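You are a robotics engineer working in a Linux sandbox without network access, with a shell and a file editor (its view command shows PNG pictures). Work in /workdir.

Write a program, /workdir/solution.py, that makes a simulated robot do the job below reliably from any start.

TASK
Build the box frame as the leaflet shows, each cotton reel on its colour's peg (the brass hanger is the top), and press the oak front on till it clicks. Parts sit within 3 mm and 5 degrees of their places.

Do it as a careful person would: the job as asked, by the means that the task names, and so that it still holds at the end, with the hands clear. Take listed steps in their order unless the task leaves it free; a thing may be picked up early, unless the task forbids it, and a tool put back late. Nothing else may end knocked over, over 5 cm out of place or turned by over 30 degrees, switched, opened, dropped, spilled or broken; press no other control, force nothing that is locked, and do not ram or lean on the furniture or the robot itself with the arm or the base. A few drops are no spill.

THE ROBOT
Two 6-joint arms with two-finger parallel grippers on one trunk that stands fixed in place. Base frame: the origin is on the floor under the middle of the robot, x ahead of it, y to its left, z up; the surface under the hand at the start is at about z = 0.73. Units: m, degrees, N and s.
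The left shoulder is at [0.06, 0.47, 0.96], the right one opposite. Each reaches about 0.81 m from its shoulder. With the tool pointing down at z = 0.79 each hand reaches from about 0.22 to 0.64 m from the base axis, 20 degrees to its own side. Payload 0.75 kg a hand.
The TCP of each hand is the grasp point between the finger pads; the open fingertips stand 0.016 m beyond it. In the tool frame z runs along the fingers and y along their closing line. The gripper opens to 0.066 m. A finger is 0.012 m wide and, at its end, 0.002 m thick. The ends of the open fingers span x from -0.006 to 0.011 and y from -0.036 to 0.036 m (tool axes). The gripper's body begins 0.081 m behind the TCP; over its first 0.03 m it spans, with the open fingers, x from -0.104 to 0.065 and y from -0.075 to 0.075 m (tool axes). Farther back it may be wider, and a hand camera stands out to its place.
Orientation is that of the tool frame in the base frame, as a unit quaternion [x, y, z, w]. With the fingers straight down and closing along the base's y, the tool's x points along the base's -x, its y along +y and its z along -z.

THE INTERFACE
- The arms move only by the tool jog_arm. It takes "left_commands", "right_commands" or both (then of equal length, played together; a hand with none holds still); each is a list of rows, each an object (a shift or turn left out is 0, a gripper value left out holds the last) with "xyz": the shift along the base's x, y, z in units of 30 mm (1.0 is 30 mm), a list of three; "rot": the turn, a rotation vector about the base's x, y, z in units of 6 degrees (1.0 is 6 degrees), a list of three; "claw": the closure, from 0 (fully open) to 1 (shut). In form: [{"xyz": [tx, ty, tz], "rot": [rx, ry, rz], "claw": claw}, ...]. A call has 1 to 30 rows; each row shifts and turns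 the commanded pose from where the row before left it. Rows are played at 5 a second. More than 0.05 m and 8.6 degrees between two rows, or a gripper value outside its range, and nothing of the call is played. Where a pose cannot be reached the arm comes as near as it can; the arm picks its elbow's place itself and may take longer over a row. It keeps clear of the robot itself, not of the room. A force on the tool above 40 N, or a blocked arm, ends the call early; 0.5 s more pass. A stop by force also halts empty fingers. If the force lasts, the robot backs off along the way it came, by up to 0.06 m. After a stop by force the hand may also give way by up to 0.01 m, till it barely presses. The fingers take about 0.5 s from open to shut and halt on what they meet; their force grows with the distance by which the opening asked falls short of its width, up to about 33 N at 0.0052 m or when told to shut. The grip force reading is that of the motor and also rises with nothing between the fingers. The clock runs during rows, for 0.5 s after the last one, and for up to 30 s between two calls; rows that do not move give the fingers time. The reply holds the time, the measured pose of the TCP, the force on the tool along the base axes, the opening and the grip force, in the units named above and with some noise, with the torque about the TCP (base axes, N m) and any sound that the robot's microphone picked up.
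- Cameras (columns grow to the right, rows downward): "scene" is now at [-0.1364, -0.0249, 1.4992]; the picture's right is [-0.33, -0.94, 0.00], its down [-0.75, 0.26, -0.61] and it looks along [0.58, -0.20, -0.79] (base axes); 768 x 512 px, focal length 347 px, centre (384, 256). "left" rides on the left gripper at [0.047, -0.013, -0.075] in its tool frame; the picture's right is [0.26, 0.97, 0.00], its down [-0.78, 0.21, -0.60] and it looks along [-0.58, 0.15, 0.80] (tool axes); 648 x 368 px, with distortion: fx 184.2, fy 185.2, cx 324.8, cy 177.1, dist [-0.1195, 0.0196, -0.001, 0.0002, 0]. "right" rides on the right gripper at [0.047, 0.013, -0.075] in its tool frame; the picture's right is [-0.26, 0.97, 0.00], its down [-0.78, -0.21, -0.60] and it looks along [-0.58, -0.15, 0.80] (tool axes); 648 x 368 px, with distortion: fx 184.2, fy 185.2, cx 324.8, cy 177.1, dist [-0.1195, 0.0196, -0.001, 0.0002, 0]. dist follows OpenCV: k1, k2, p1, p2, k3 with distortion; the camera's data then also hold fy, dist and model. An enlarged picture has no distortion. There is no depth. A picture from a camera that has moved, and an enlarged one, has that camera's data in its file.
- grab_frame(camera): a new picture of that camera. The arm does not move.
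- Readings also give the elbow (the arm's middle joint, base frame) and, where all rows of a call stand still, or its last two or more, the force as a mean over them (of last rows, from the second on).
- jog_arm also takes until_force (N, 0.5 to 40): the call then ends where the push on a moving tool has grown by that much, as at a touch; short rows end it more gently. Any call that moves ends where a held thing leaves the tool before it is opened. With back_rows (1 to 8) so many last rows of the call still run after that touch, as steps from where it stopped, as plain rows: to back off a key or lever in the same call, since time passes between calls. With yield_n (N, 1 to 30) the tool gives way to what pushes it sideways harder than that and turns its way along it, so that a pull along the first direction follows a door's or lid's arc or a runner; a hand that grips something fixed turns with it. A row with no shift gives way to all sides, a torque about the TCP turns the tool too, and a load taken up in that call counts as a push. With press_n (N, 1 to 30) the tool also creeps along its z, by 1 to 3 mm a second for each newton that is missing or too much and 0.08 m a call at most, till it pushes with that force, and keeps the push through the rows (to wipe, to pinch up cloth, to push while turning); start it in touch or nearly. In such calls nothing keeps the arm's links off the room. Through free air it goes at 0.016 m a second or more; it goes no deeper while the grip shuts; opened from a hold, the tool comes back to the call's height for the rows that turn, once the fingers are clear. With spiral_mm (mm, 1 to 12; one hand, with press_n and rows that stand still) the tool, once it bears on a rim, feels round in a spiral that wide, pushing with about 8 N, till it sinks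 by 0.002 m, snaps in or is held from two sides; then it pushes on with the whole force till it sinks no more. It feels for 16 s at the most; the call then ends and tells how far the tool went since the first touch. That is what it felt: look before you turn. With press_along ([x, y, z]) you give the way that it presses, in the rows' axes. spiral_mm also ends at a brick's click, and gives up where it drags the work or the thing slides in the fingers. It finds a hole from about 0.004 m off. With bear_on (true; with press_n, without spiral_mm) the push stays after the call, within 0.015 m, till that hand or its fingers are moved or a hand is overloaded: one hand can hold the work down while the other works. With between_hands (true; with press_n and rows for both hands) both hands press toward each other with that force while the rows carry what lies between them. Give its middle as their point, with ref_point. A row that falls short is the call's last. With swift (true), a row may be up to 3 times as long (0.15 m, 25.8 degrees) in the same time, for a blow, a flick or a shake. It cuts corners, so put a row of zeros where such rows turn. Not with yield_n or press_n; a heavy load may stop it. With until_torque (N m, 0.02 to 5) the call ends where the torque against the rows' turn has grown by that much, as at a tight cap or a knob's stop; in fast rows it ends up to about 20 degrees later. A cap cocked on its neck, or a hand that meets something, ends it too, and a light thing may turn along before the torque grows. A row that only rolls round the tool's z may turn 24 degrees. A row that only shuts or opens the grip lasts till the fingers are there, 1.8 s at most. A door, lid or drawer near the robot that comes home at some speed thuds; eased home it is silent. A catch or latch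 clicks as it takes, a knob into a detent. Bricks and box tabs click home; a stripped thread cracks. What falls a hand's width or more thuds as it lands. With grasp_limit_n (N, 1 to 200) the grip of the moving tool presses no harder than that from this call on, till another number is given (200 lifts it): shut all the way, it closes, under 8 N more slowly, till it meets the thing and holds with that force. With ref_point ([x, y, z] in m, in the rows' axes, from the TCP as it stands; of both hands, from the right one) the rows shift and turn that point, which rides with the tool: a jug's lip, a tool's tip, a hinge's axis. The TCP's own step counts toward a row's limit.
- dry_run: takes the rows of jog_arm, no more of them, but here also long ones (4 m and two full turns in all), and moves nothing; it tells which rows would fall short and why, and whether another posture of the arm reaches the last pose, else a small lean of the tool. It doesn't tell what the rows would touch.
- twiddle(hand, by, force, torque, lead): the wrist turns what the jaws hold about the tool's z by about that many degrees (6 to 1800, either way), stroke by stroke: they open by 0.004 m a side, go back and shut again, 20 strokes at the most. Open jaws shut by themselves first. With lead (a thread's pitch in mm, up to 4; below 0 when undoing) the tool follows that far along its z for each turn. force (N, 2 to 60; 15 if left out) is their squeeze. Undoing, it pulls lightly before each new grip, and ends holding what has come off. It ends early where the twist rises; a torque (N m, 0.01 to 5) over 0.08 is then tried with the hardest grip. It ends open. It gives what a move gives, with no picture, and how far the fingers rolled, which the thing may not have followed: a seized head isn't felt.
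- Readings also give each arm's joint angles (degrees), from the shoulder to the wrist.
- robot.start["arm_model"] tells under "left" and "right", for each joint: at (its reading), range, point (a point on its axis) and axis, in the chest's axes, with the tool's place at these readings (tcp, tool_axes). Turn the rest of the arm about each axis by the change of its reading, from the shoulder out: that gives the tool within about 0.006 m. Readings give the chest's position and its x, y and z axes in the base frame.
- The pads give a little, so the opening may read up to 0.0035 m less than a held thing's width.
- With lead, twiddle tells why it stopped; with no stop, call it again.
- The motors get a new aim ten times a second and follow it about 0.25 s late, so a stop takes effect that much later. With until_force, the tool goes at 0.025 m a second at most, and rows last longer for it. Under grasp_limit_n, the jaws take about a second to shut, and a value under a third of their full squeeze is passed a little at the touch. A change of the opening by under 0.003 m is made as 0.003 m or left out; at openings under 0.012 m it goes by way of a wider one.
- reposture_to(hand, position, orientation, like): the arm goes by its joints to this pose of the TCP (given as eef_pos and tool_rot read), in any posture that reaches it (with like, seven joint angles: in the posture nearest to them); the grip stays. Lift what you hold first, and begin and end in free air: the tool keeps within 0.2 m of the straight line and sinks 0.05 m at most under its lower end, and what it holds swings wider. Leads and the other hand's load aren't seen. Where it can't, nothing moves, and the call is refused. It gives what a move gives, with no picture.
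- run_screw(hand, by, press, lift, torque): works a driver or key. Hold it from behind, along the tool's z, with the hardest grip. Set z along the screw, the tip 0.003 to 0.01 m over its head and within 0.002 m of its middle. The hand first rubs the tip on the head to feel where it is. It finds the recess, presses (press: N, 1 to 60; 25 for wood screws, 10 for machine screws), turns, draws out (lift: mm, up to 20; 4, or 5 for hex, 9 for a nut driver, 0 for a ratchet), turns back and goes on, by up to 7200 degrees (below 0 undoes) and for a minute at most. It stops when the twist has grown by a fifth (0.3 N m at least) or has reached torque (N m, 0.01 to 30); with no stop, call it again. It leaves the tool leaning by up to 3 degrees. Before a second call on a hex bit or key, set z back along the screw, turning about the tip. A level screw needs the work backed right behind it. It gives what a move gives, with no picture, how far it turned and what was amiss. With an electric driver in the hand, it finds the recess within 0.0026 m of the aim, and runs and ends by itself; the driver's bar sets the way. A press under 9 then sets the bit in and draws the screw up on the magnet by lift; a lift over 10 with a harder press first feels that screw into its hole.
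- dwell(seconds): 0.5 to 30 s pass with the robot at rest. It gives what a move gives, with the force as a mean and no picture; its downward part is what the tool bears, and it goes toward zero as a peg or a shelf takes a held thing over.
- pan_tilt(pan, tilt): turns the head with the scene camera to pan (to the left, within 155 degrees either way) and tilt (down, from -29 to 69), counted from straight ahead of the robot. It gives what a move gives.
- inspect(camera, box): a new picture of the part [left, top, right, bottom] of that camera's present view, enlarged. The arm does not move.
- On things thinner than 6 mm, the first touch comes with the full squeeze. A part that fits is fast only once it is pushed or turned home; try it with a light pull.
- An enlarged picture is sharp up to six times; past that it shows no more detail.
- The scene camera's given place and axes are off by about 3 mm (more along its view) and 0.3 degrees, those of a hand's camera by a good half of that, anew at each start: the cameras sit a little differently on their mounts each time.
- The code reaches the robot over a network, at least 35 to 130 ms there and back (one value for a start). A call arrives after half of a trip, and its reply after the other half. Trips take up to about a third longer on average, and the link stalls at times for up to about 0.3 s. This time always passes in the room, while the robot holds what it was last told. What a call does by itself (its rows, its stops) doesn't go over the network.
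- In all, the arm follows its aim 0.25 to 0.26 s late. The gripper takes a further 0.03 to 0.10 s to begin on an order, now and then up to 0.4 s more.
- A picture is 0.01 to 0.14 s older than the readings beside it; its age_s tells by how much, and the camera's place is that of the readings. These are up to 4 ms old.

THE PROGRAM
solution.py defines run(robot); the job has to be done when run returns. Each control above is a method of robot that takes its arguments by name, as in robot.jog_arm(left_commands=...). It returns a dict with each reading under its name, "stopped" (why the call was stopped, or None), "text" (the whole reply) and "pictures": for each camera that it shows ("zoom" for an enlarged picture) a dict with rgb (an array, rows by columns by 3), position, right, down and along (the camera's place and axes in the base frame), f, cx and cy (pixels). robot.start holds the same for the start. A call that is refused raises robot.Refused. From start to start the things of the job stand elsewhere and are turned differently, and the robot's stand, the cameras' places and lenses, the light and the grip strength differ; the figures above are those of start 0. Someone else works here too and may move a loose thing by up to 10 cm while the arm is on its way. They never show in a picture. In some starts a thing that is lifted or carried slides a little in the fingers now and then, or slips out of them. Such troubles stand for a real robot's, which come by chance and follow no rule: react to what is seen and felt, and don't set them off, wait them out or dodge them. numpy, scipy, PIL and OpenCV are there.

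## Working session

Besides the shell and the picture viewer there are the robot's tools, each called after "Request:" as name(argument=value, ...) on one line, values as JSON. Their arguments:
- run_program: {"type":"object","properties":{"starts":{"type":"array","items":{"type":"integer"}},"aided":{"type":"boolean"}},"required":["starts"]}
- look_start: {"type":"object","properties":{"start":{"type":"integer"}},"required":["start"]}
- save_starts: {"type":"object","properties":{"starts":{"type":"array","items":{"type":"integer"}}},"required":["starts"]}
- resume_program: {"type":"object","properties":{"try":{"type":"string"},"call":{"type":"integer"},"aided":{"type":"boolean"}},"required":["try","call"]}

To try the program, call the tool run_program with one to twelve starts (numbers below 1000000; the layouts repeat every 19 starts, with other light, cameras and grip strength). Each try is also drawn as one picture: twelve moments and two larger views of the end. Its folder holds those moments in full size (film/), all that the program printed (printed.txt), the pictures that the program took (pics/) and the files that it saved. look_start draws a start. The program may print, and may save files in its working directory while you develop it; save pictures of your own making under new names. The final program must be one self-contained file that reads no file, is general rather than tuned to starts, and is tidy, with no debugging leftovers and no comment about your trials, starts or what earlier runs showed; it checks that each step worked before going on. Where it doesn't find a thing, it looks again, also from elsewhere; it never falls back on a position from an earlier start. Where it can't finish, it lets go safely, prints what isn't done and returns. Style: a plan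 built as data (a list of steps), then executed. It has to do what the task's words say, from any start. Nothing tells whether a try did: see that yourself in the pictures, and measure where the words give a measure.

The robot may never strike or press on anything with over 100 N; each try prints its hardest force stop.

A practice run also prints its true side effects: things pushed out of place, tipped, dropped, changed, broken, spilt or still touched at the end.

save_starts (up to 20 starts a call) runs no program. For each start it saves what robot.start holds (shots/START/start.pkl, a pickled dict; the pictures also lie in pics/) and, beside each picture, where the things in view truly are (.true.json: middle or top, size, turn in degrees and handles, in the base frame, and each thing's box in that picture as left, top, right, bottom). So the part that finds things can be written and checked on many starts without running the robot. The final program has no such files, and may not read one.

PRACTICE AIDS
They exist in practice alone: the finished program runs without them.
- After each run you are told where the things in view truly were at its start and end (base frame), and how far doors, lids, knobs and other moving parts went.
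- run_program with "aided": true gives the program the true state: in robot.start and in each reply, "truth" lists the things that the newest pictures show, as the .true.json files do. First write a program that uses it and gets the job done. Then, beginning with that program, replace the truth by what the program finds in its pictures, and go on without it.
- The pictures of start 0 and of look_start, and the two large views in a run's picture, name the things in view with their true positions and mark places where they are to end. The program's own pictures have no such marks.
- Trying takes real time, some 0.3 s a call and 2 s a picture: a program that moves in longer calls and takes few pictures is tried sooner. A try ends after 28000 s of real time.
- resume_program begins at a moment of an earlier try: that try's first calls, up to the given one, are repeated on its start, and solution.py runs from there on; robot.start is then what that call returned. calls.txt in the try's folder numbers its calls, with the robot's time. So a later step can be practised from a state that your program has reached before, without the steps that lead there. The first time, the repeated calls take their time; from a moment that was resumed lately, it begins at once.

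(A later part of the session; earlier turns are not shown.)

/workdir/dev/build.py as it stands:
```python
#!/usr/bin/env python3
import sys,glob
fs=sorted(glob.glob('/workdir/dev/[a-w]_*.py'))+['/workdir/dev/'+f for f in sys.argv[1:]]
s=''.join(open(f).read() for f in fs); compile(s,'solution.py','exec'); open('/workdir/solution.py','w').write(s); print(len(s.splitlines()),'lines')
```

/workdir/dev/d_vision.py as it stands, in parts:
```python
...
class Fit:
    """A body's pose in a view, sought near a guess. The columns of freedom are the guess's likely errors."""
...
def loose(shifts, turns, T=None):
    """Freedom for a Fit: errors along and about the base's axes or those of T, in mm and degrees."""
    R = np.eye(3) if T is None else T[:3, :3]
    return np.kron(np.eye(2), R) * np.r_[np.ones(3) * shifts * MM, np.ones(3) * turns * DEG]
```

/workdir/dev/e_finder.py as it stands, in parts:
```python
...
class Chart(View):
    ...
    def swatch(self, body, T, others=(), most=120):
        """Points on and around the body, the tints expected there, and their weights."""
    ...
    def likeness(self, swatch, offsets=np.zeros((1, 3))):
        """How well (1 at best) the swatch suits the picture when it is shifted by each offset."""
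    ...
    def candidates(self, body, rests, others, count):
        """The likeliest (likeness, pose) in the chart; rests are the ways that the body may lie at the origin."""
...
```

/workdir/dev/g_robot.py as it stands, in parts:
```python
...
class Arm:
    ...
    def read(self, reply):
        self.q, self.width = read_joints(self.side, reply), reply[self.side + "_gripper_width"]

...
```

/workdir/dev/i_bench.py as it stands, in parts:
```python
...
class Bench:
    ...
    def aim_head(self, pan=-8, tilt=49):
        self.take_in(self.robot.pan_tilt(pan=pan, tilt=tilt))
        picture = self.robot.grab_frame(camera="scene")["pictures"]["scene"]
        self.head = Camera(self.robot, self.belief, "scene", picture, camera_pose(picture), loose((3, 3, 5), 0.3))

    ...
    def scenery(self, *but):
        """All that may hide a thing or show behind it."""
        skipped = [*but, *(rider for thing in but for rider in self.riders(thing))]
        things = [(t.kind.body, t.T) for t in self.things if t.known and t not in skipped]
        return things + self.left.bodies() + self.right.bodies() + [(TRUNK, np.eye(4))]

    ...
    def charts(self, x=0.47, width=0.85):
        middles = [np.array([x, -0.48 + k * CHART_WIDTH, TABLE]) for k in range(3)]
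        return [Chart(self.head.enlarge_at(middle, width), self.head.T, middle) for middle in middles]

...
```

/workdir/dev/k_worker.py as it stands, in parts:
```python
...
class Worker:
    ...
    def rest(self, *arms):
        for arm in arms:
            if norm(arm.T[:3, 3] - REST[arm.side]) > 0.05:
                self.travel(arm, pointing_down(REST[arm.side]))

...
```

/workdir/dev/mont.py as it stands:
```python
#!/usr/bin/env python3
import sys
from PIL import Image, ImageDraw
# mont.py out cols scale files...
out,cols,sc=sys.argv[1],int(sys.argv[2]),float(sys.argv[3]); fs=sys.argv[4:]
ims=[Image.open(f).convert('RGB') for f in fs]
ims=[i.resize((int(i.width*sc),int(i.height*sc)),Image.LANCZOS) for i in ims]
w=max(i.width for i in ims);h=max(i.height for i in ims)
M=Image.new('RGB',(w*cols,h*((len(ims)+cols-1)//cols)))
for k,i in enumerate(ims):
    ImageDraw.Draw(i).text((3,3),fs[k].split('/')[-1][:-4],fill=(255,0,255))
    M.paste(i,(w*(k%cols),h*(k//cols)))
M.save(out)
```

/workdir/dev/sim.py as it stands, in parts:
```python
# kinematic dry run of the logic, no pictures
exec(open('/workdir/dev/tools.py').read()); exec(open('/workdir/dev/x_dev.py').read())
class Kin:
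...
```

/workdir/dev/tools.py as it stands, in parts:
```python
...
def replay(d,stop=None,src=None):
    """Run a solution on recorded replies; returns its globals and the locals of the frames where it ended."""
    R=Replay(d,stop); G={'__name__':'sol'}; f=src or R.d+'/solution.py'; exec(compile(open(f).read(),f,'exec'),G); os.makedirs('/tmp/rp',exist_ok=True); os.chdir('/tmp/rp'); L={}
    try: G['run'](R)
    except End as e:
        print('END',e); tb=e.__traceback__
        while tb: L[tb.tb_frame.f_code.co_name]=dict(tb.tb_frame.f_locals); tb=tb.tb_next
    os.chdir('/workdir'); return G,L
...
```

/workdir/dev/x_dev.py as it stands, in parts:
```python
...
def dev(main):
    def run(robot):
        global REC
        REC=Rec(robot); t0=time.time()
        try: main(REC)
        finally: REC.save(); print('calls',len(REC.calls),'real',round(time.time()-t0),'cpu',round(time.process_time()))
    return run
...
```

Request:
run_program(starts=[5])

```text
start 5: the program crashed; ended at 68 s after 23 calls; force stops 0; side effects: none; picture: runs/019_start5/film.png
truly, at the start (base frame, m): box frame back middle [0.435, -0.069, 0.749], turned -87.0 degrees; long lining strip middle [0.443, 0.125, 0.757], turned 15.0 degrees; long lining strip middle [0.434, 0.16, 0.757], turned 15.0 degrees; short lining strip middle [0.424, 0.195, 0.757], turned 15.0 degrees; short lining strip middle [0.415, 0.23, 0.757], turned 15.0 degrees; long divider middle [0.406, 0.265, 0.752], turned 15.0 degrees; long divider middle [0.397, 0.299, 0.752], turned 15.0 degrees; short divider middle [0.387, 0.334, 0.752], turned 15.0 degrees; short divider middle [0.378, 0.369, 0.752], turned 15.0 degrees; red cotton reel middle [0.304, -0.527, 0.744], turned -116.0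 degrees; orange cotton reel middle [0.322, -0.39, 0.744], turned -97.0 degrees; yellow cotton reel middle [0.263, -0.313, 0.744], turned -82.0 degrees; green cotton reel middle [0.239, -0.472, 0.744], turned -102.0 degrees; blue cotton reel middle [0.249, -0.228, 0.744], turned -122.0 degrees; purple cotton reel middle [0.322, -0.272, 0.744], turned -89.0 degrees; pink cotton reel middle [0.255, -0.358, 0.744], turned 1.0 degrees
truly, at the end (base frame, m): box frame back middle [0.435, -0.069, 0.749], turned -87.0 degrees; long lining strip middle [0.443, 0.125, 0.757], turned 15.0 degrees; long lining strip middle [0.434, 0.16, 0.757], turned 15.0 degrees; short lining strip middle [0.424, 0.195, 0.757], turned 15.0 degrees; short lining strip middle [0.415, 0.23, 0.757], turned 15.0 degrees; long divider middle [0.406, 0.265, 0.752], turned 15.0 degrees; long divider middle [0.397, 0.299, 0.752], turned 15.0 degrees; short divider middle [0.387, 0.334, 0.752], turned 15.0 degrees; short divider middle [0.378, 0.369, 0.752], turned 15.0 degrees; red cotton reel middle [0.304, -0.527, 0.744], turned -116.0 degrees; orange cotton reel middle [0.322, -0.39, 0.744], turned -97.0 degrees; yellow cotton reel middle [0.263, -0.313, 0.744], turned -82.0 degrees; green cotton reel middle [0.239, -0.472, 0.744], turned -102.0 degrees; blue cotton reel middle [0.249, -0.228, 0.744], turned -122.0 degrees; purple cotton reel middle [0.322, -0.272, 0.744], turned -89.0 degrees; pink cotton reel middle [0.255, -0.358, 0.744], turned 1.0 degrees
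not found: red reel
calls 23 real 54 cpu 25
Traceback (most recent call last):
  File "solution.py", line 1426, in run
    try: main(REC)
         ~~~~^^^^^
  File "solution.py", line 1464, in main
    dump_state(w,f'state/{len(REC.calls)}.pkl'); w.fit(t,step)
                                                 ~~~~~^^^^^^^^
  File "solution.py", line 1356, in fit
    first, meeting, last = self.planner.transfer(thing, [self.bench.back.T @ seat for seat in seats])
                           ~~~~~~~~~~~~~~~~~~~~~^^^^^^^^^^^^^^^^^^^^^^^^^^^^^^^^^^^^^^^^^^^^^^^^^^^^^
  File "solution.py", line 1435, in g
    r=f(self,*a,**k)
  File "solution.py", line 1186, in transfer
    raise Trouble(f"no grasp brings the {thing.name} to its place")
<run_path>.Trouble: no grasp brings the red reel to its place
```

```bash
cd /workdir && grep -E "PLAN|LOWER|>" runs/019_start5/log.txt | cut -c1-200
```

```text
(no output)
```

```bash
cd /workdir && head -14 runs/019_start5/log.txt; ls runs/019_start5/pics | head -30; python3 dev/mont.py /tmp/a.png 2 1 $(ls runs/019_start5/pics/*zoom.png | head -1) $(ls runs/014_start5/pics/*zoom.png | head -1)
```

```text
[7]    fit scene back  0.92 n454 [-1.8  0.2  2.5 -0.1  0.1 -0. ] *
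[7]    fit scene rack  0.87 n390 [ 2.   0.3 -1.6 -0.2  0.  -0. ] *
[7]    fit scene oak front  0.99 n473 [-0.1  2.8 -1.1  0.1  0.1 -0.1] *
[7]    fit scene white reel  0.89 n58 [ 1.  -1.5  0.  -0.  -0.  -0. ] *
[7]    fit scene black reel  0.76 n55 [-0.1  0.1  0.  -0.   0.  -0. ] *
[7]    fit scene pink reel  0.93 n70 [ 0. -0.  0. -0.  0.  0.] *
[7]    fit scene purple reel  0.79 n54 [ 0.5  2.  -0.  -0.   0.   0. ] *
[7]    fit scene blue reel  0.81 n58 [-0.1 -0.2  0.  -0.   0.  -0. ] *
[7]    fit scene green reel  0.93 n71 [-0.1 -0.   0.  -0.  -0.   0. ] *
[7]    fit scene yellow reel  0.75 n53 [-0. -0. -0. -0. -0.  0.] *
[7]    fit scene orange reel  0.81 n58 [-0.1 -0.   0.  -0.  -0.  -0. ] *
[10]    fit scene leaflet  0.98 n142 [-1.6 -0.3  1.8 -0.1 -0.1 -0.3] *
[12]    fit left fingers  0.97 n125 [ 1.  -0.7  2.1 -0.1 -0.  -0.2] *
[12]    fit left rack  0.82 n472 [-1.2 -8.6  2.3 -4.4  1.2  8. ] *
000_left.json
000_left.png
000_right.json
000_right.png
000_scene.json
000_scene.png
006_scene.json
006_scene.png
007_zoom.json
007_zoom.png
008_zoom.json
008_zoom.png
009_zoom.json
009_zoom.png
010_zoom.json
010_zoom.png
012_zoom.json
012_zoom.png
013_zoom.json
013_zoom.png
016_zoom.json
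016_zoom.png
018_zoom.json
018_zoom.png
021_zoom.json
021_zoom.png
026_zoom.json
026_zoom.png
028_zoom.json
028_zoom.png
```

View /tmp/a.png

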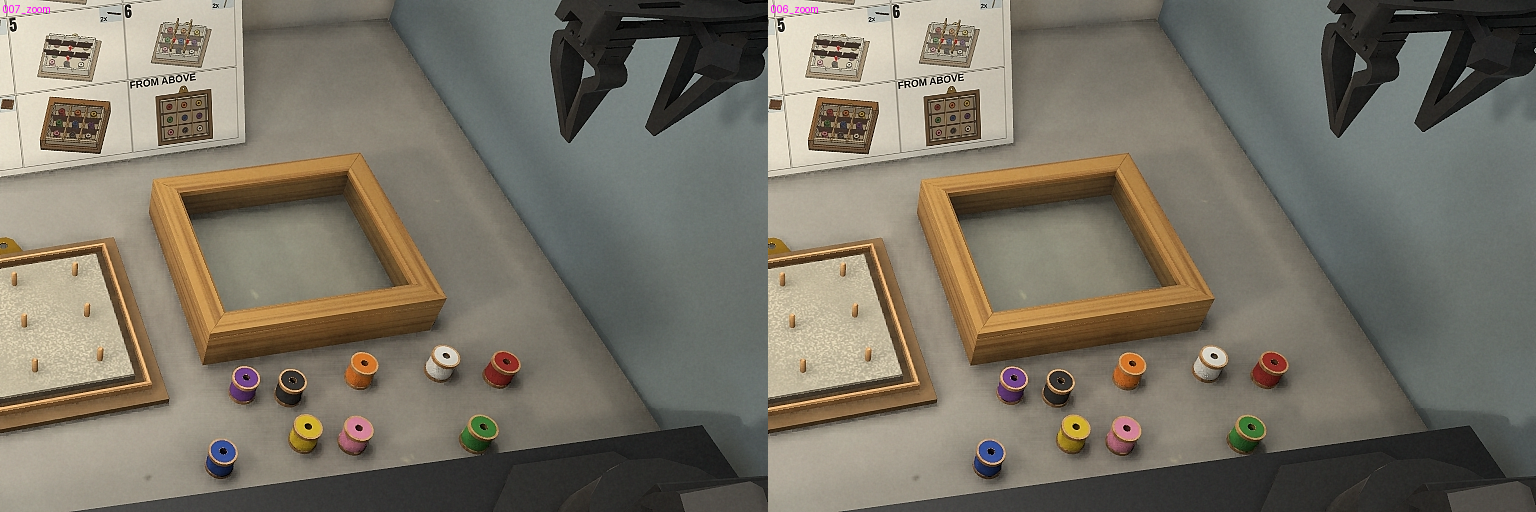

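```bash
cd /workdir && cat > /tmp/r.py <<'E'
exec(open('/workdir/dev/tools.py').read())
G,L=replay('019',stop=7); l=L['survey']; b=l['bench']; charts=l['charts']; print(b.wall.T[:3,3])
for name in ('red reel','orange reel','white reel','black reel'):
  thing=[t for t in b.things if t.name==name][0]; body=thing.kind.body; others=b.scenery(thing)
  taken = [(t.kind.hull, t.T) for t in b.things if t.known and t is not thing and t.carrier is None]
  rough = sorted([(score, T, chart) for chart in charts for score, T in chart.candidates(body, thing.kind.rests, taken, 2)],key=lambda x:-x[0])
  for s,T,c in rough[:3]:
    f=Fit(c,body,T,loose((3.4,3.4,0),0),others); print(name,s,T[:3,3]*1e3,f.T[:3,3]*1e3,f.match,f.count,c.likeness(c.swatch(body,f.T,others,600)))
E
python3 /tmp/r.py
```

```text
not found: red reel
calls 7 real 19 cpu 25
END call 8 inspect
[ 0.  -0.7  0.7]
red reel 0.3685628 [ 320. -543.  744.] [ 319.9 -543.   744. ] 0.0 0.0 [0.]
red reel 0.28010073 [ 257. -309.  744.] [ 262.4 -312.9  744. ] 0.37764334400998595 27.33383861263414 [0.2]
red reel 0.2795408 [ 305. -513.  744.] [ 308.6 -518.5  744. ] 0.05879610531664096 2.6196138364586883 [0.2]
orange reel 0.79717934 [ 263. -312.  744.] [ 263.  -312.7  744. ] 0.6266846037520917 45.341854175349134 [0.8]
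orange reel 0.61923337 [ 305. -528.  744.] [ 304.1 -526.   744. ] 0.8057009074579772 58.14810794540101 [0.6]
orange reel 0.38810167 [ 389. -489.  744.] [ 389. -489.  744.] 0.0 0.0 [0.3]
white reel 0.47566202 [ 317. -471.  744.] [ 319.1 -471.3  744. ] 0.8748178315158956 56.81301618717804 [0.7]
white reel 0.35421565 [728. -39. 744.] [724.4 -36.6 744. ] 0.3012209643917735 11.069049933959748 [0.2]
white reel 0.3478237 [ 758. -192.  744.] [ 755.2 -193.1  744. ] 0.22781967397945266 7.602158904647331 [0.3]
black reel 0.7078465 [ 314. -315.  744.] [ 313.1 -314.7  744. ] 0.7647602984239472 55.15700891262114 [0.7]Traceback (most recent call last):
  File "/tmp/r.py", line 8, in <module>
    f=Fit(c,body,T,loose((3.4,3.4,0),0),others); print(name,s,T[:3,3]*1e3,f.T[:3,3]*1e3,f.match,f.count,c.likeness(c.swatch(body,f.T,others,600)))
                                                                                                        ~~~~~~~~~~^^^^^^^^^^^^^^^^^^^^^^^^^^^^^^^
  File "/workdir/runs/019_start5/solution.py", line 591, in likeness
    seen = cv2.remap(self.tints, at, None, cv2.INTER_NEAREST).transpose(0, 2, 1)
           ~~~~~~~~~^^^^^^^^^^^^^^^^^^^^^^^^^^^^^^^^^^^^^^^^^
cv2.error: OpenCV(4.12.0) /io/opencv/modules/imgproc/src/imgwarp.cpp:1703: error: (-215:Assertion failed) !_map1.empty() in function 'remap'
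```

```bash
cd /workdir && cat > dev/x_survey.py <<'E'
def main(robot):
    w=Worker(robot); b=w.bench; w.rest(*b.arms); b.aim_head(); b.charts(); b.charts(0.75,1.3)
run=dev(main)
E
dev/build.py x_dev.py x_survey.py
```

```text
1458 lines
```

Request:
run_program(starts=[38,20,22,27,28,31,32,34,36,21])

```text
start 38: the program ran to its end; ended at 11 s after 10 calls; force stops 0; side effects: none; picture: runs/020_start38/film.png
truly, at the start (base frame, m): box frame back middle [0.356, -0.127, 0.749], turned -94.0 degrees; long lining strip middle [0.426, 0.07, 0.757], turned -3.0 degrees; long lining strip middle [0.429, 0.106, 0.757], turned -3.0 degrees; short lining strip middle [0.431, 0.142, 0.757], turned -3.0 degrees; short lining strip middle [0.433, 0.178, 0.757], turned -3.0 degrees; long divider middle [0.435, 0.214, 0.752], turned -3.0 degrees; long divider middle [0.437, 0.25, 0.752], turned -3.0 degrees; short divider middle [0.439, 0.285, 0.752], turned -3.0 degrees; short divider middle [0.442, 0.321, 0.752], turned -3.0 degrees; red cotton reel middle [0.352, -0.586, 0.744], turned -100.0 degrees; orange cotton reel middle [0.302, -0.423, 0.744], turned -105.0 degrees; yellow cotton reel middle [0.254, -0.362, 0.744], turned -87.0 degrees; green cotton reel middle [0.307, -0.526, 0.744], turned -154.0 degrees; blue cotton reel middle [0.25, -0.314, 0.744], turned -90.0 degrees; purple cotton reel middle [0.307, -0.288, 0.744], turned -14.0 degrees; pink cotton reel middle [0.229, -0.415, 0.744], turned -89.0 degrees
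truly, at the end (base frame, m): box frame back middle [0.356, -0.127, 0.749], turned -94.0 degrees; long lining strip middle [0.426, 0.07, 0.757], turned -3.0 degrees; long lining strip middle [0.429, 0.106, 0.757], turned -3.0 degrees; short lining strip middle [0.431, 0.142, 0.757], turned -3.0 degrees; short lining strip middle [0.433, 0.178, 0.757], turned -3.0 degrees; long divider middle [0.435, 0.214, 0.752], turned -3.0 degrees; long divider middle [0.437, 0.25, 0.752], turned -3.0 degrees; short divider middle [0.439, 0.285, 0.752], turned -3.0 degrees; short divider middle [0.442, 0.321, 0.752], turned -3.0 degrees; red cotton reel middle [0.352, -0.586, 0.744], turned -100.0 degrees; orange cotton reel middle [0.302, -0.423, 0.744], turned -105.0 degrees; yellow cotton reel middle [0.254, -0.362, 0.744], turned -87.0 degrees; green cotton reel middle [0.307, -0.526, 0.744], turned -154.0 degrees; blue cotton reel middle [0.25, -0.314, 0.744], turned -90.0 degrees; purple cotton reel middle [0.307, -0.288, 0.744], turned -14.0 degrees; pink cotton reel middle [0.229, -0.415, 0.744], turned -89.0 degrees
calls 10 real 8 cpu 1

start 20: the program ran to its end; ended at 12 s after 10 calls; force stops 0; side effects: none; picture: runs/020_start20/film.png
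truly, at the start (base frame, m): box frame back middle [0.447, -0.05, 0.749], turned -89.0 degrees; long lining strip middle [0.582, 0.135, 0.757], turned -12.0 degrees; long lining strip middle [0.59, 0.17, 0.757], turned -12.0 degrees; short lining strip middle [0.597, 0.205, 0.757], turned -12.0 degrees; short lining strip middle [0.605, 0.24, 0.757], turned -12.0 degrees; long divider middle [0.612, 0.275, 0.752], turned -12.0 degrees; long divider middle [0.62, 0.31, 0.752], turned -12.0 degrees; short divider middle [0.628, 0.346, 0.752], turned -12.0 degrees; short divider middle [0.635, 0.381, 0.752], turned -12.0 degrees; red cotton reel middle [0.394, -0.506, 0.744], turned -55.0 degrees; orange cotton reel middle [0.404, -0.385, 0.744], turned -86.0 degrees; yellow cotton reel middle [0.489, -0.228, 0.744], turned -99.0 degrees; green cotton reel middle [0.413, -0.446, 0.744], turned -94.0 degrees; blue cotton reel middle [0.37, -0.215, 0.744], turned -85.0 degrees; purple cotton reel middle [0.409, -0.262, 0.744], turned 156.0 degrees; pink cotton reel middle [0.358, -0.261, 0.744], turned -102.0 degrees
truly, at the end (base frame, m): box frame back middle [0.447, -0.05, 0.749], turned -89.0 degrees; long lining strip middle [0.582, 0.135, 0.757], turned -12.0 degrees; long lining strip middle [0.59, 0.17, 0.757], turned -12.0 degrees; short lining strip middle [0.597, 0.205, 0.757], turned -12.0 degrees; short lining strip middle [0.605, 0.24, 0.757], turned -12.0 degrees; long divider middle [0.612, 0.275, 0.752], turned -12.0 degrees; long divider middle [0.62, 0.31, 0.752], turned -12.0 degrees; short divider middle [0.628, 0.346, 0.752], turned -12.0 degrees; short divider middle [0.635, 0.381, 0.752], turned -12.0 degrees; red cotton reel middle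 [0.394, -0.506, 0.744], turned -55.0 degrees; orange cotton reel middle [0.404, -0.385, 0.744], turned -86.0 degrees; yellow cotton reel middle [0.489, -0.228, 0.744], turned -99.0 degrees; green cotton reel middle [0.413, -0.446, 0.744], turned -94.0 degrees; blue cotton reel middle [0.37, -0.215, 0.744], turned -85.0 degrees; purple cotton reel middle [0.409, -0.262, 0.744], turned 156.0 degrees; pink cotton reel middle [0.358, -0.261, 0.744], turned -102.0 degrees
calls 10 real 10 cpu 1

start 22: the program ran to its end; ended at 13 s after 10 calls; force stops 0; side effects: none; picture: runs/020_start22/film.png
truly, at the start (base frame, m): box frame back middle [0.524, -0.053, 0.749], turned -90.0 degrees; long lining strip middle [0.497, 0.144, 0.757], turned 20.0 degrees; long lining strip middle [0.485, 0.178, 0.757], turned 20.0 degrees; short lining strip middle [0.473, 0.211, 0.757], turned 20.0 degrees; short lining strip middle [0.461, 0.245, 0.757], turned 20.0 degrees; long divider middle [0.449, 0.279, 0.752], turned 20.0 degrees; long divider middle [0.436, 0.313, 0.752], turned 20.0 degrees; short divider middle [0.424, 0.347, 0.752], turned 20.0 degrees; short divider middle [0.412, 0.381, 0.752], turned 20.0 degrees; red cotton reel middle [0.337, -0.507, 0.744], turned -113.0 degrees; orange cotton reel middle [0.408, -0.385, 0.744], turned -90.0 degrees; yellow cotton reel middle [0.331, -0.307, 0.744], turned -78.0 degrees; green cotton reel middle [0.4, -0.435, 0.744], turned -81.0 degrees; blue cotton reel middle [0.358, -0.161, 0.744], turned -144.0 degrees; purple cotton reel middle [0.401, -0.281, 0.744], turned -66.0 degrees; pink cotton reel middle [0.364, -0.368, 0.744], turned -89.0 degrees
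truly, at the end (base frame, m): box frame back middle [0.524, -0.053, 0.749], turned -90.0 degrees; long lining strip middle [0.497, 0.144, 0.757], turned 20.0 degrees; long lining strip middle [0.485, 0.178, 0.757], turned 20.0 degrees; short lining strip middle [0.473, 0.211, 0.757], turned 20.0 degrees; short lining strip middle [0.461, 0.245, 0.757], turned 20.0 degrees; long divider middle [0.449, 0.279, 0.752], turned 20.0 degrees; long divider middle [0.436, 0.313, 0.752], turned 20.0 degrees; short divider middle [0.424, 0.347, 0.752], turned 20.0 degrees; short divider middle [0.412, 0.381, 0.752], turned 20.0 degrees; red cotton reel middle [0.337, -0.507, 0.744], turned -113.0 degrees; orange cotton reel middle [0.408, -0.385, 0.744], turned -90.0 degrees; yellow cotton reel middle [0.331, -0.307, 0.744], turned -78.0 degrees; green cotton reel middle [0.4, -0.435, 0.744], turned -81.0 degrees; blue cotton reel middle [0.358, -0.161, 0.744], turned -144.0 degrees; purple cotton reel middle [0.401, -0.281, 0.744], turned -66.0 degrees; pink cotton reel middle [0.364, -0.368, 0.744], turned -89.0 degrees
calls 10 real 9 cpu 1

start 27: the program ran to its end; ended at 13 s after 10 calls; force stops 0; side effects: none; picture: runs/020_start27/film.png
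truly, at the start (base frame, m): box frame back middle [0.492, -0.109, 0.749], turned -173.0 degrees; long lining strip middle [0.429, 0.105, 0.757], turned 16.0 degrees; long lining strip middle [0.419, 0.139, 0.757], turned 16.0 degrees; short lining strip middle [0.409, 0.174, 0.757], turned 16.0 degrees; short lining strip middle [0.399, 0.209, 0.757], turned 16.0 degrees; long divider middle [0.389, 0.243, 0.752], turned 16.0 degrees; long divider middle [0.379, 0.278, 0.752], turned 16.0 degrees; short divider middle [0.369, 0.312, 0.752], turned 16.0 degrees; short divider middle [0.359, 0.347, 0.752], turned 16.0 degrees; red cotton reel middle [0.354, -0.549, 0.744], turned 50.0 degrees; orange cotton reel middle [0.358, -0.424, 0.744], turned 165.0 degrees; yellow cotton reel middle [0.28, -0.35, 0.744], turned -95.0 degrees; green cotton reel middle [0.288, -0.518, 0.744], turned -112.0 degrees; blue cotton reel middle [0.299, -0.231, 0.744], turned -121.0 degrees; purple cotton reel middle [0.341, -0.285, 0.744], turned -77.0 degrees; pink cotton reel middle [0.304, -0.398, 0.744], turned -80.0 degrees
truly, at the end (base frame, m): box frame back middle [0.492, -0.109, 0.749], turned -173.0 degrees; long lining strip middle [0.429, 0.105, 0.757], turned 16.0 degrees; long lining strip middle [0.419, 0.139, 0.757], turned 16.0 degrees; short lining strip middle [0.409, 0.174, 0.757], turned 16.0 degrees; short lining strip middle [0.399, 0.209, 0.757], turned 16.0 degrees; long divider middle [0.389, 0.243, 0.752], turned 16.0 degrees; long divider middle [0.379, 0.278, 0.752], turned 16.0 degrees; short divider middle [0.369, 0.312, 0.752], turned 16.0 degrees; short divider middle [0.359, 0.347, 0.752], turned 16.0 degrees; red cotton reel middle [0.354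, -0.549, 0.744], turned 50.0 degrees; orange cotton reel middle [0.358, -0.424, 0.744], turned 165.0 degrees; yellow cotton reel middle [0.28, -0.35, 0.744], turned -95.0 degrees; green cotton reel middle [0.288, -0.518, 0.744], turned -112.0 degrees; blue cotton reel middle [0.299, -0.231, 0.744], turned -121.0 degrees; purple cotton reel middle [0.341, -0.285, 0.744], turned -77.0 degrees; pink cotton reel middle [0.304, -0.398, 0.744], turned -80.0 degrees
calls 10 real 10 cpu 1

start 28: the program ran to its end; ended at 13 s after 10 calls; force stops 0; side effects: none; picture: runs/020_start28/film.png
truly, at the start (base frame, m): box frame back middle [0.493, -0.065, 0.749], turned -179.0 degrees; long lining strip middle [0.518, 0.118, 0.757], turned -19.0 degrees; long lining strip middle [0.53, 0.152, 0.757], turned -19.0 degrees; short lining strip middle [0.542, 0.186, 0.757], turned -19.0 degrees; short lining strip middle [0.553, 0.22, 0.757], turned -19.0 degrees; long divider middle [0.565, 0.254, 0.752], turned -19.0 degrees; long divider middle [0.577, 0.288, 0.752], turned -19.0 degrees; short divider middle [0.589, 0.322, 0.752], turned -19.0 degrees; short divider middle [0.601, 0.356, 0.752], turned -19.0 degrees; red cotton reel middle [0.357, -0.473, 0.744], turned -65.0 degrees; orange cotton reel middle [0.402, -0.371, 0.744], turned -102.0 degrees; yellow cotton reel middle [0.34, -0.294, 0.744], turned -108.0 degrees; green cotton reel middle [0.413, -0.443, 0.744], turned -90.0 degrees; blue cotton reel middle [0.348, -0.236, 0.744], turned -87.0 degrees; purple cotton reel middle [0.401, -0.258, 0.744], turned -101.0 degrees; pink cotton reel middle [0.339, -0.344, 0.744], turned -94.0 degrees
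truly, at the end (base frame, m): box frame back middle [0.493, -0.065, 0.749], turned -179.0 degrees; long lining strip middle [0.518, 0.118, 0.757], turned -19.0 degrees; long lining strip middle [0.53, 0.152, 0.757], turned -19.0 degrees; short lining strip middle [0.542, 0.186, 0.757], turned -19.0 degrees; short lining strip middle [0.553, 0.22, 0.757], turned -19.0 degrees; long divider middle [0.565, 0.254, 0.752], turned -19.0 degrees; long divider middle [0.577, 0.288, 0.752], turned -19.0 degrees; short divider middle [0.589, 0.322, 0.752], turned -19.0 degrees; short divider middle [0.601, 0.356, 0.752], turned -19.0 degrees; red cotton reel middle [0.357, -0.473, 0.744], turned -65.0 degrees; orange cotton reel middle [0.402, -0.371, 0.744], turned -102.0 degrees; yellow cotton reel middle [0.34, -0.294, 0.744], turned -108.0 degrees; green cotton reel middle [0.413, -0.443, 0.744], turned -90.0 degrees; blue cotton reel middle [0.348, -0.236, 0.744], turned -87.0 degrees; purple cotton reel middle [0.401, -0.258, 0.744], turned -101.0 degrees; pink cotton reel middle [0.339, -0.344, 0.744], turned -94.0 degrees
calls 10 real 9 cpu 1

start 31: the program ran to its end; ended at 12 s after 10 calls; force stops 0; side effects: none; picture: runs/020_start31/film.png
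truly, at the start (base frame, m): box frame back middle [0.482, -0.075, 0.749], turned -172.0 degrees; long lining strip middle [0.514, 0.12, 0.757], turned -10.0 degrees; long lining strip middle [0.52, 0.155, 0.757], turned -10.0 degrees; short lining strip middle [0.526, 0.191, 0.757], turned -10.0 degrees; short lining strip middle [0.532, 0.226, 0.757], turned -10.0 degrees; long divider middle [0.538, 0.262, 0.752], turned -10.0 degrees; long divider middle [0.545, 0.297, 0.752], turned -10.0 degrees; short divider middle [0.551, 0.333, 0.752], turned -10.0 degrees; short divider middle [0.557, 0.368, 0.752], turned -10.0 degrees; red cotton reel middle [0.334, -0.512, 0.744], turned -99.0 degrees; orange cotton reel middle [0.398, -0.39, 0.744], turned -76.0 degrees; yellow cotton reel middle [0.337, -0.296, 0.744], turned -86.0 degrees; green cotton reel middle [0.379, -0.474, 0.744], turned -93.0 degrees; blue cotton reel middle [0.363, -0.242, 0.744], turned -93.0 degrees; purple cotton reel middle [0.416, -0.249, 0.744], turned -90.0 degrees; pink cotton reel middle [0.342, -0.352, 0.744], turned -88.0 degrees
truly, at the end (base frame, m): box frame back middle [0.482, -0.075, 0.749], turned -172.0 degrees; long lining strip middle [0.514, 0.12, 0.757], turned -10.0 degrees; long lining strip middle [0.52, 0.155, 0.757], turned -10.0 degrees; short lining strip middle [0.526, 0.191, 0.757], turned -10.0 degrees; short lining strip middle [0.532, 0.226, 0.757], turned -10.0 degrees; long divider middle [0.538, 0.262, 0.752], turned -10.0 degrees; long divider middle [0.545, 0.297, 0.752], turned -10.0 degrees; short divider middle [0.551, 0.333, 0.752], turned -10.0 degrees; short divider middle [0.557, 0.368, 0.752], turned -10.0 degrees; red cotton reel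 middle [0.334, -0.512, 0.744], turned -99.0 degrees; orange cotton reel middle [0.398, -0.39, 0.744], turned -76.0 degrees; yellow cotton reel middle [0.337, -0.296, 0.744], turned -86.0 degrees; green cotton reel middle [0.379, -0.474, 0.744], turned -93.0 degrees; blue cotton reel middle [0.363, -0.242, 0.744], turned -93.0 degrees; purple cotton reel middle [0.416, -0.249, 0.744], turned -90.0 degrees; pink cotton reel middle [0.342, -0.352, 0.744], turned -88.0 degrees
calls 10 real 10 cpu 1

start 32: the program ran to its end; ended at 12 s after 10 calls; force stops 0; side effects: none; picture: runs/020_start32/film.png
truly, at the start (base frame, m): box frame back middle [0.437, -0.135, 0.749], turned -93.0 degrees; long lining strip middle [0.395, 0.043, 0.757], turned 9.0 degrees; long lining strip middle [0.389, 0.078, 0.757], turned 9.0 degrees; short lining strip middle [0.384, 0.114, 0.757], turned 9.0 degrees; short lining strip middle [0.378, 0.149, 0.757], turned 9.0 degrees; long divider middle [0.372, 0.185, 0.752], turned 9.0 degrees; long divider middle [0.367, 0.221, 0.752], turned 9.0 degrees; short divider middle [0.361, 0.256, 0.752], turned 9.0 degrees; short divider middle [0.355, 0.292, 0.752], turned 9.0 degrees; red cotton reel middle [0.248, -0.522, 0.744], turned 137.0 degrees; orange cotton reel middle [0.306, -0.43, 0.744], turned -67.0 degrees; yellow cotton reel middle [0.243, -0.334, 0.744], turned -95.0 degrees; green cotton reel middle [0.322, -0.501, 0.744], turned -113.0 degrees; blue cotton reel middle [0.255, -0.242, 0.744], turned -104.0 degrees; purple cotton reel middle [0.293, -0.303, 0.744], turned 70.0 degrees; pink cotton reel middle [0.246, -0.387, 0.744], turned -122.0 degrees
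truly, at the end (base frame, m): box frame back middle [0.437, -0.135, 0.749], turned -93.0 degrees; long lining strip middle [0.395, 0.043, 0.757], turned 9.0 degrees; long lining strip middle [0.389, 0.078, 0.757], turned 9.0 degrees; short lining strip middle [0.384, 0.114, 0.757], turned 9.0 degrees; short lining strip middle [0.378, 0.149, 0.757], turned 9.0 degrees; long divider middle [0.372, 0.185, 0.752], turned 9.0 degrees; long divider middle [0.367, 0.221, 0.752], turned 9.0 degrees; short divider middle [0.361, 0.256, 0.752], turned 9.0 degrees; short divider middle [0.355, 0.292, 0.752], turned 9.0 degrees; red cotton reel middle [0.248, -0.522, 0.744], turned 137.0 degrees; orange cotton reel middle [0.306, -0.43, 0.744], turned -67.0 degrees; yellow cotton reel middle [0.243, -0.334, 0.744], turned -95.0 degrees; green cotton reel middle [0.322, -0.501, 0.744], turned -113.0 degrees; blue cotton reel middle [0.255, -0.242, 0.744], turned -104.0 degrees; purple cotton reel middle [0.293, -0.303, 0.744], turned 70.0 degrees; pink cotton reel middle [0.246, -0.387, 0.744], turned -122.0 degrees
calls 10 real 9 cpu 1

start 34: the program ran to its end; ended at 11 s after 10 calls; force stops 0; side effects: none; picture: runs/020_start34/film.png
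truly, at the start (base frame, m): box frame back middle [0.445, -0.079, 0.749], turned -94.0 degrees; long lining strip middle [0.327, 0.118, 0.757], turned -6.0 degrees; long lining strip middle [0.331, 0.154, 0.757], turned -6.0 degrees; short lining strip middle [0.334, 0.189, 0.757], turned -6.0 degrees; short lining strip middle [0.338, 0.225, 0.757], turned -6.0 degrees; long divider middle [0.341, 0.261, 0.752], turned -6.0 degrees; long divider middle [0.345, 0.297, 0.752], turned -6.0 degrees; short divider middle [0.349, 0.333, 0.752], turned -6.0 degrees; short divider middle [0.352, 0.368, 0.752], turned -6.0 degrees; red cotton reel middle [0.256, -0.462, 0.744], turned -82.0 degrees; orange cotton reel middle [0.311, -0.377, 0.744], turned -90.0 degrees; yellow cotton reel middle [0.241, -0.287, 0.744], turned -96.0 degrees; green cotton reel middle [0.301, -0.42, 0.744], turned -84.0 degrees; blue cotton reel middle [0.242, -0.172, 0.744], turned -83.0 degrees; purple cotton reel middle [0.294, -0.253, 0.744], turned -78.0 degrees; pink cotton reel middle [0.262, -0.367, 0.744], turned -96.0 degrees
truly, at the end (base frame, m): box frame back middle [0.445, -0.079, 0.749], turned -94.0 degrees; long lining strip middle [0.327, 0.118, 0.757], turned -6.0 degrees; long lining strip middle [0.331, 0.154, 0.757], turned -6.0 degrees; short lining strip middle [0.334, 0.189, 0.757], turned -6.0 degrees; short lining strip middle [0.338, 0.225, 0.757], turned -6.0 degrees; long divider middle [0.341, 0.261, 0.752], turned -6.0 degrees; long divider middle [0.345, 0.297, 0.752], turned -6.0 degrees; short divider middle [0.349, 0.333, 0.752], turned -6.0 degrees; short divider middle [0.352, 0.368, 0.752], turned -6.0 degrees; red cotton reel middle [0.256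, -0.462, 0.744], turned -82.0 degrees; orange cotton reel middle [0.311, -0.377, 0.744], turned -90.0 degrees; yellow cotton reel middle [0.241, -0.287, 0.744], turned -96.0 degrees; green cotton reel middle [0.301, -0.42, 0.744], turned -84.0 degrees; blue cotton reel middle [0.242, -0.172, 0.744], turned -83.0 degrees; purple cotton reel middle [0.294, -0.253, 0.744], turned -78.0 degrees; pink cotton reel middle [0.262, -0.367, 0.744], turned -96.0 degrees
calls 10 real 9 cpu 1

start 36: the program ran to its end; ended at 12 s after 10 calls; force stops 0; side effects: none; picture: runs/020_start36/film.png
truly, at the start (base frame, m): box frame back middle [0.475, -0.182, 0.749], turned -97.0 degrees; long lining strip middle [0.486, -0.002, 0.757], turned -3.0 degrees; long lining strip middle [0.488, 0.034, 0.757], turned -3.0 degrees; short lining strip middle [0.49, 0.07, 0.757], turned -3.0 degrees; short lining strip middle [0.492, 0.106, 0.757], turned -3.0 degrees; long divider middle [0.494, 0.142, 0.752], turned -3.0 degrees; long divider middle [0.496, 0.178, 0.752], turned -3.0 degrees; short divider middle [0.498, 0.214, 0.752], turned -3.0 degrees; short divider middle [0.5, 0.25, 0.752], turned -3.0 degrees; red cotton reel middle [0.312, -0.561, 0.744], turned 37.0 degrees; orange cotton reel middle [0.366, -0.479, 0.744], turned -131.0 degrees; yellow cotton reel middle [0.306, -0.374, 0.744], turned -81.0 degrees; green cotton reel middle [0.363, -0.548, 0.744], turned -90.0 degrees; blue cotton reel middle [0.288, -0.209, 0.744], turned 160.0 degrees; purple cotton reel middle [0.307, -0.313, 0.744], turned -105.0 degrees; pink cotton reel middle [0.282, -0.431, 0.744], turned -102.0 degrees
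truly, at the end (base frame, m): box frame back middle [0.475, -0.182, 0.749], turned -97.0 degrees; long lining strip middle [0.486, -0.002, 0.757], turned -3.0 degrees; long lining strip middle [0.488, 0.034, 0.757], turned -3.0 degrees; short lining strip middle [0.49, 0.07, 0.757], turned -3.0 degrees; short lining strip middle [0.492, 0.106, 0.757], turned -3.0 degrees; long divider middle [0.494, 0.142, 0.752], turned -3.0 degrees; long divider middle [0.496, 0.178, 0.752], turned -3.0 degrees; short divider middle [0.498, 0.214, 0.752], turned -3.0 degrees; short divider middle [0.5, 0.25, 0.752], turned -3.0 degrees; red cotton reel middle [0.312, -0.561, 0.744], turned 37.0 degrees; orange cotton reel middle [0.366, -0.479, 0.744], turned -131.0 degrees; yellow cotton reel middle [0.306, -0.374, 0.744], turned -81.0 degrees; green cotton reel middle [0.363, -0.548, 0.744], turned -90.0 degrees; blue cotton reel middle [0.288, -0.209, 0.744], turned 160.0 degrees; purple cotton reel middle [0.307, -0.313, 0.744], turned -105.0 degrees; pink cotton reel middle [0.282, -0.431, 0.744], turned -102.0 degrees
calls 10 real 9 cpu 1

start 21: the program ran to its end; ended at 12 s after 10 calls; force stops 0; side effects: none; picture: runs/020_start21/film.png
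truly, at the start (base frame, m): box frame back middle [0.46, -0.077, 0.749], turned 92.0 degrees; long lining strip middle [0.497, 0.111, 0.757], turned -5.0 degrees; long lining strip middle [0.499, 0.147, 0.757], turned -5.0 degrees; short lining strip middle [0.502, 0.183, 0.757], turned -5.0 degrees; short lining strip middle [0.505, 0.219, 0.757], turned -5.0 degrees; long divider middle [0.508, 0.255, 0.752], turned -5.0 degrees; long divider middle [0.511, 0.291, 0.752], turned -5.0 degrees; short divider middle [0.514, 0.327, 0.752], turned -5.0 degrees; short divider middle [0.516, 0.363, 0.752], turned -5.0 degrees; red cotton reel middle [0.417, -0.517, 0.744], turned -123.0 degrees; orange cotton reel middle [0.409, -0.364, 0.744], turned -101.0 degrees; yellow cotton reel middle [0.349, -0.304, 0.744], turned -94.0 degrees; green cotton reel middle [0.357, -0.471, 0.744], turned -117.0 degrees; blue cotton reel middle [0.347, -0.256, 0.744], turned -108.0 degrees; purple cotton reel middle [0.41, -0.26, 0.744], turned -88.0 degrees; pink cotton reel middle [0.419, -0.418, 0.744], turned -82.0 degrees
truly, at the end (base frame, m): box frame back middle [0.46, -0.077, 0.749], turned 92.0 degrees; long lining strip middle [0.497, 0.111, 0.757], turned -5.0 degrees; long lining strip middle [0.499, 0.147, 0.757], turned -5.0 degrees; short lining strip middle [0.502, 0.183, 0.757], turned -5.0 degrees; short lining strip middle [0.505, 0.219, 0.757], turned -5.0 degrees; long divider middle [0.508, 0.255, 0.752], turned -5.0 degrees; long divider middle [0.511, 0.291, 0.752], turned -5.0 degrees; short divider middle [0.514, 0.327, 0.752], turned -5.0 degrees; short divider middle [0.516, 0.363, 0.752], turned -5.0 degrees; red cotton reel middle [0.417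, -0.517, 0.744], turned -123.0 degrees; orange cotton reel middle [0.409, -0.364, 0.744], turned -101.0 degrees; yellow cotton reel middle [0.349, -0.304, 0.744], turned -94.0 degrees; green cotton reel middle [0.357, -0.471, 0.744], turned -117.0 degrees; blue cotton reel middle [0.347, -0.256, 0.744], turned -108.0 degrees; purple cotton reel middle [0.41, -0.26, 0.744], turned -88.0 degrees; pink cotton reel middle [0.419, -0.418, 0.744], turned -82.0 degrees
calls 10 real 10 cpu 1
```

```bash
cd /workdir; python3 dev/mont.py /tmp/a.png 4 0.55 $(for d in runs/020_*; do ls $d/pics/*zoom.png | head -1; done)
```

```text
(no output)
```

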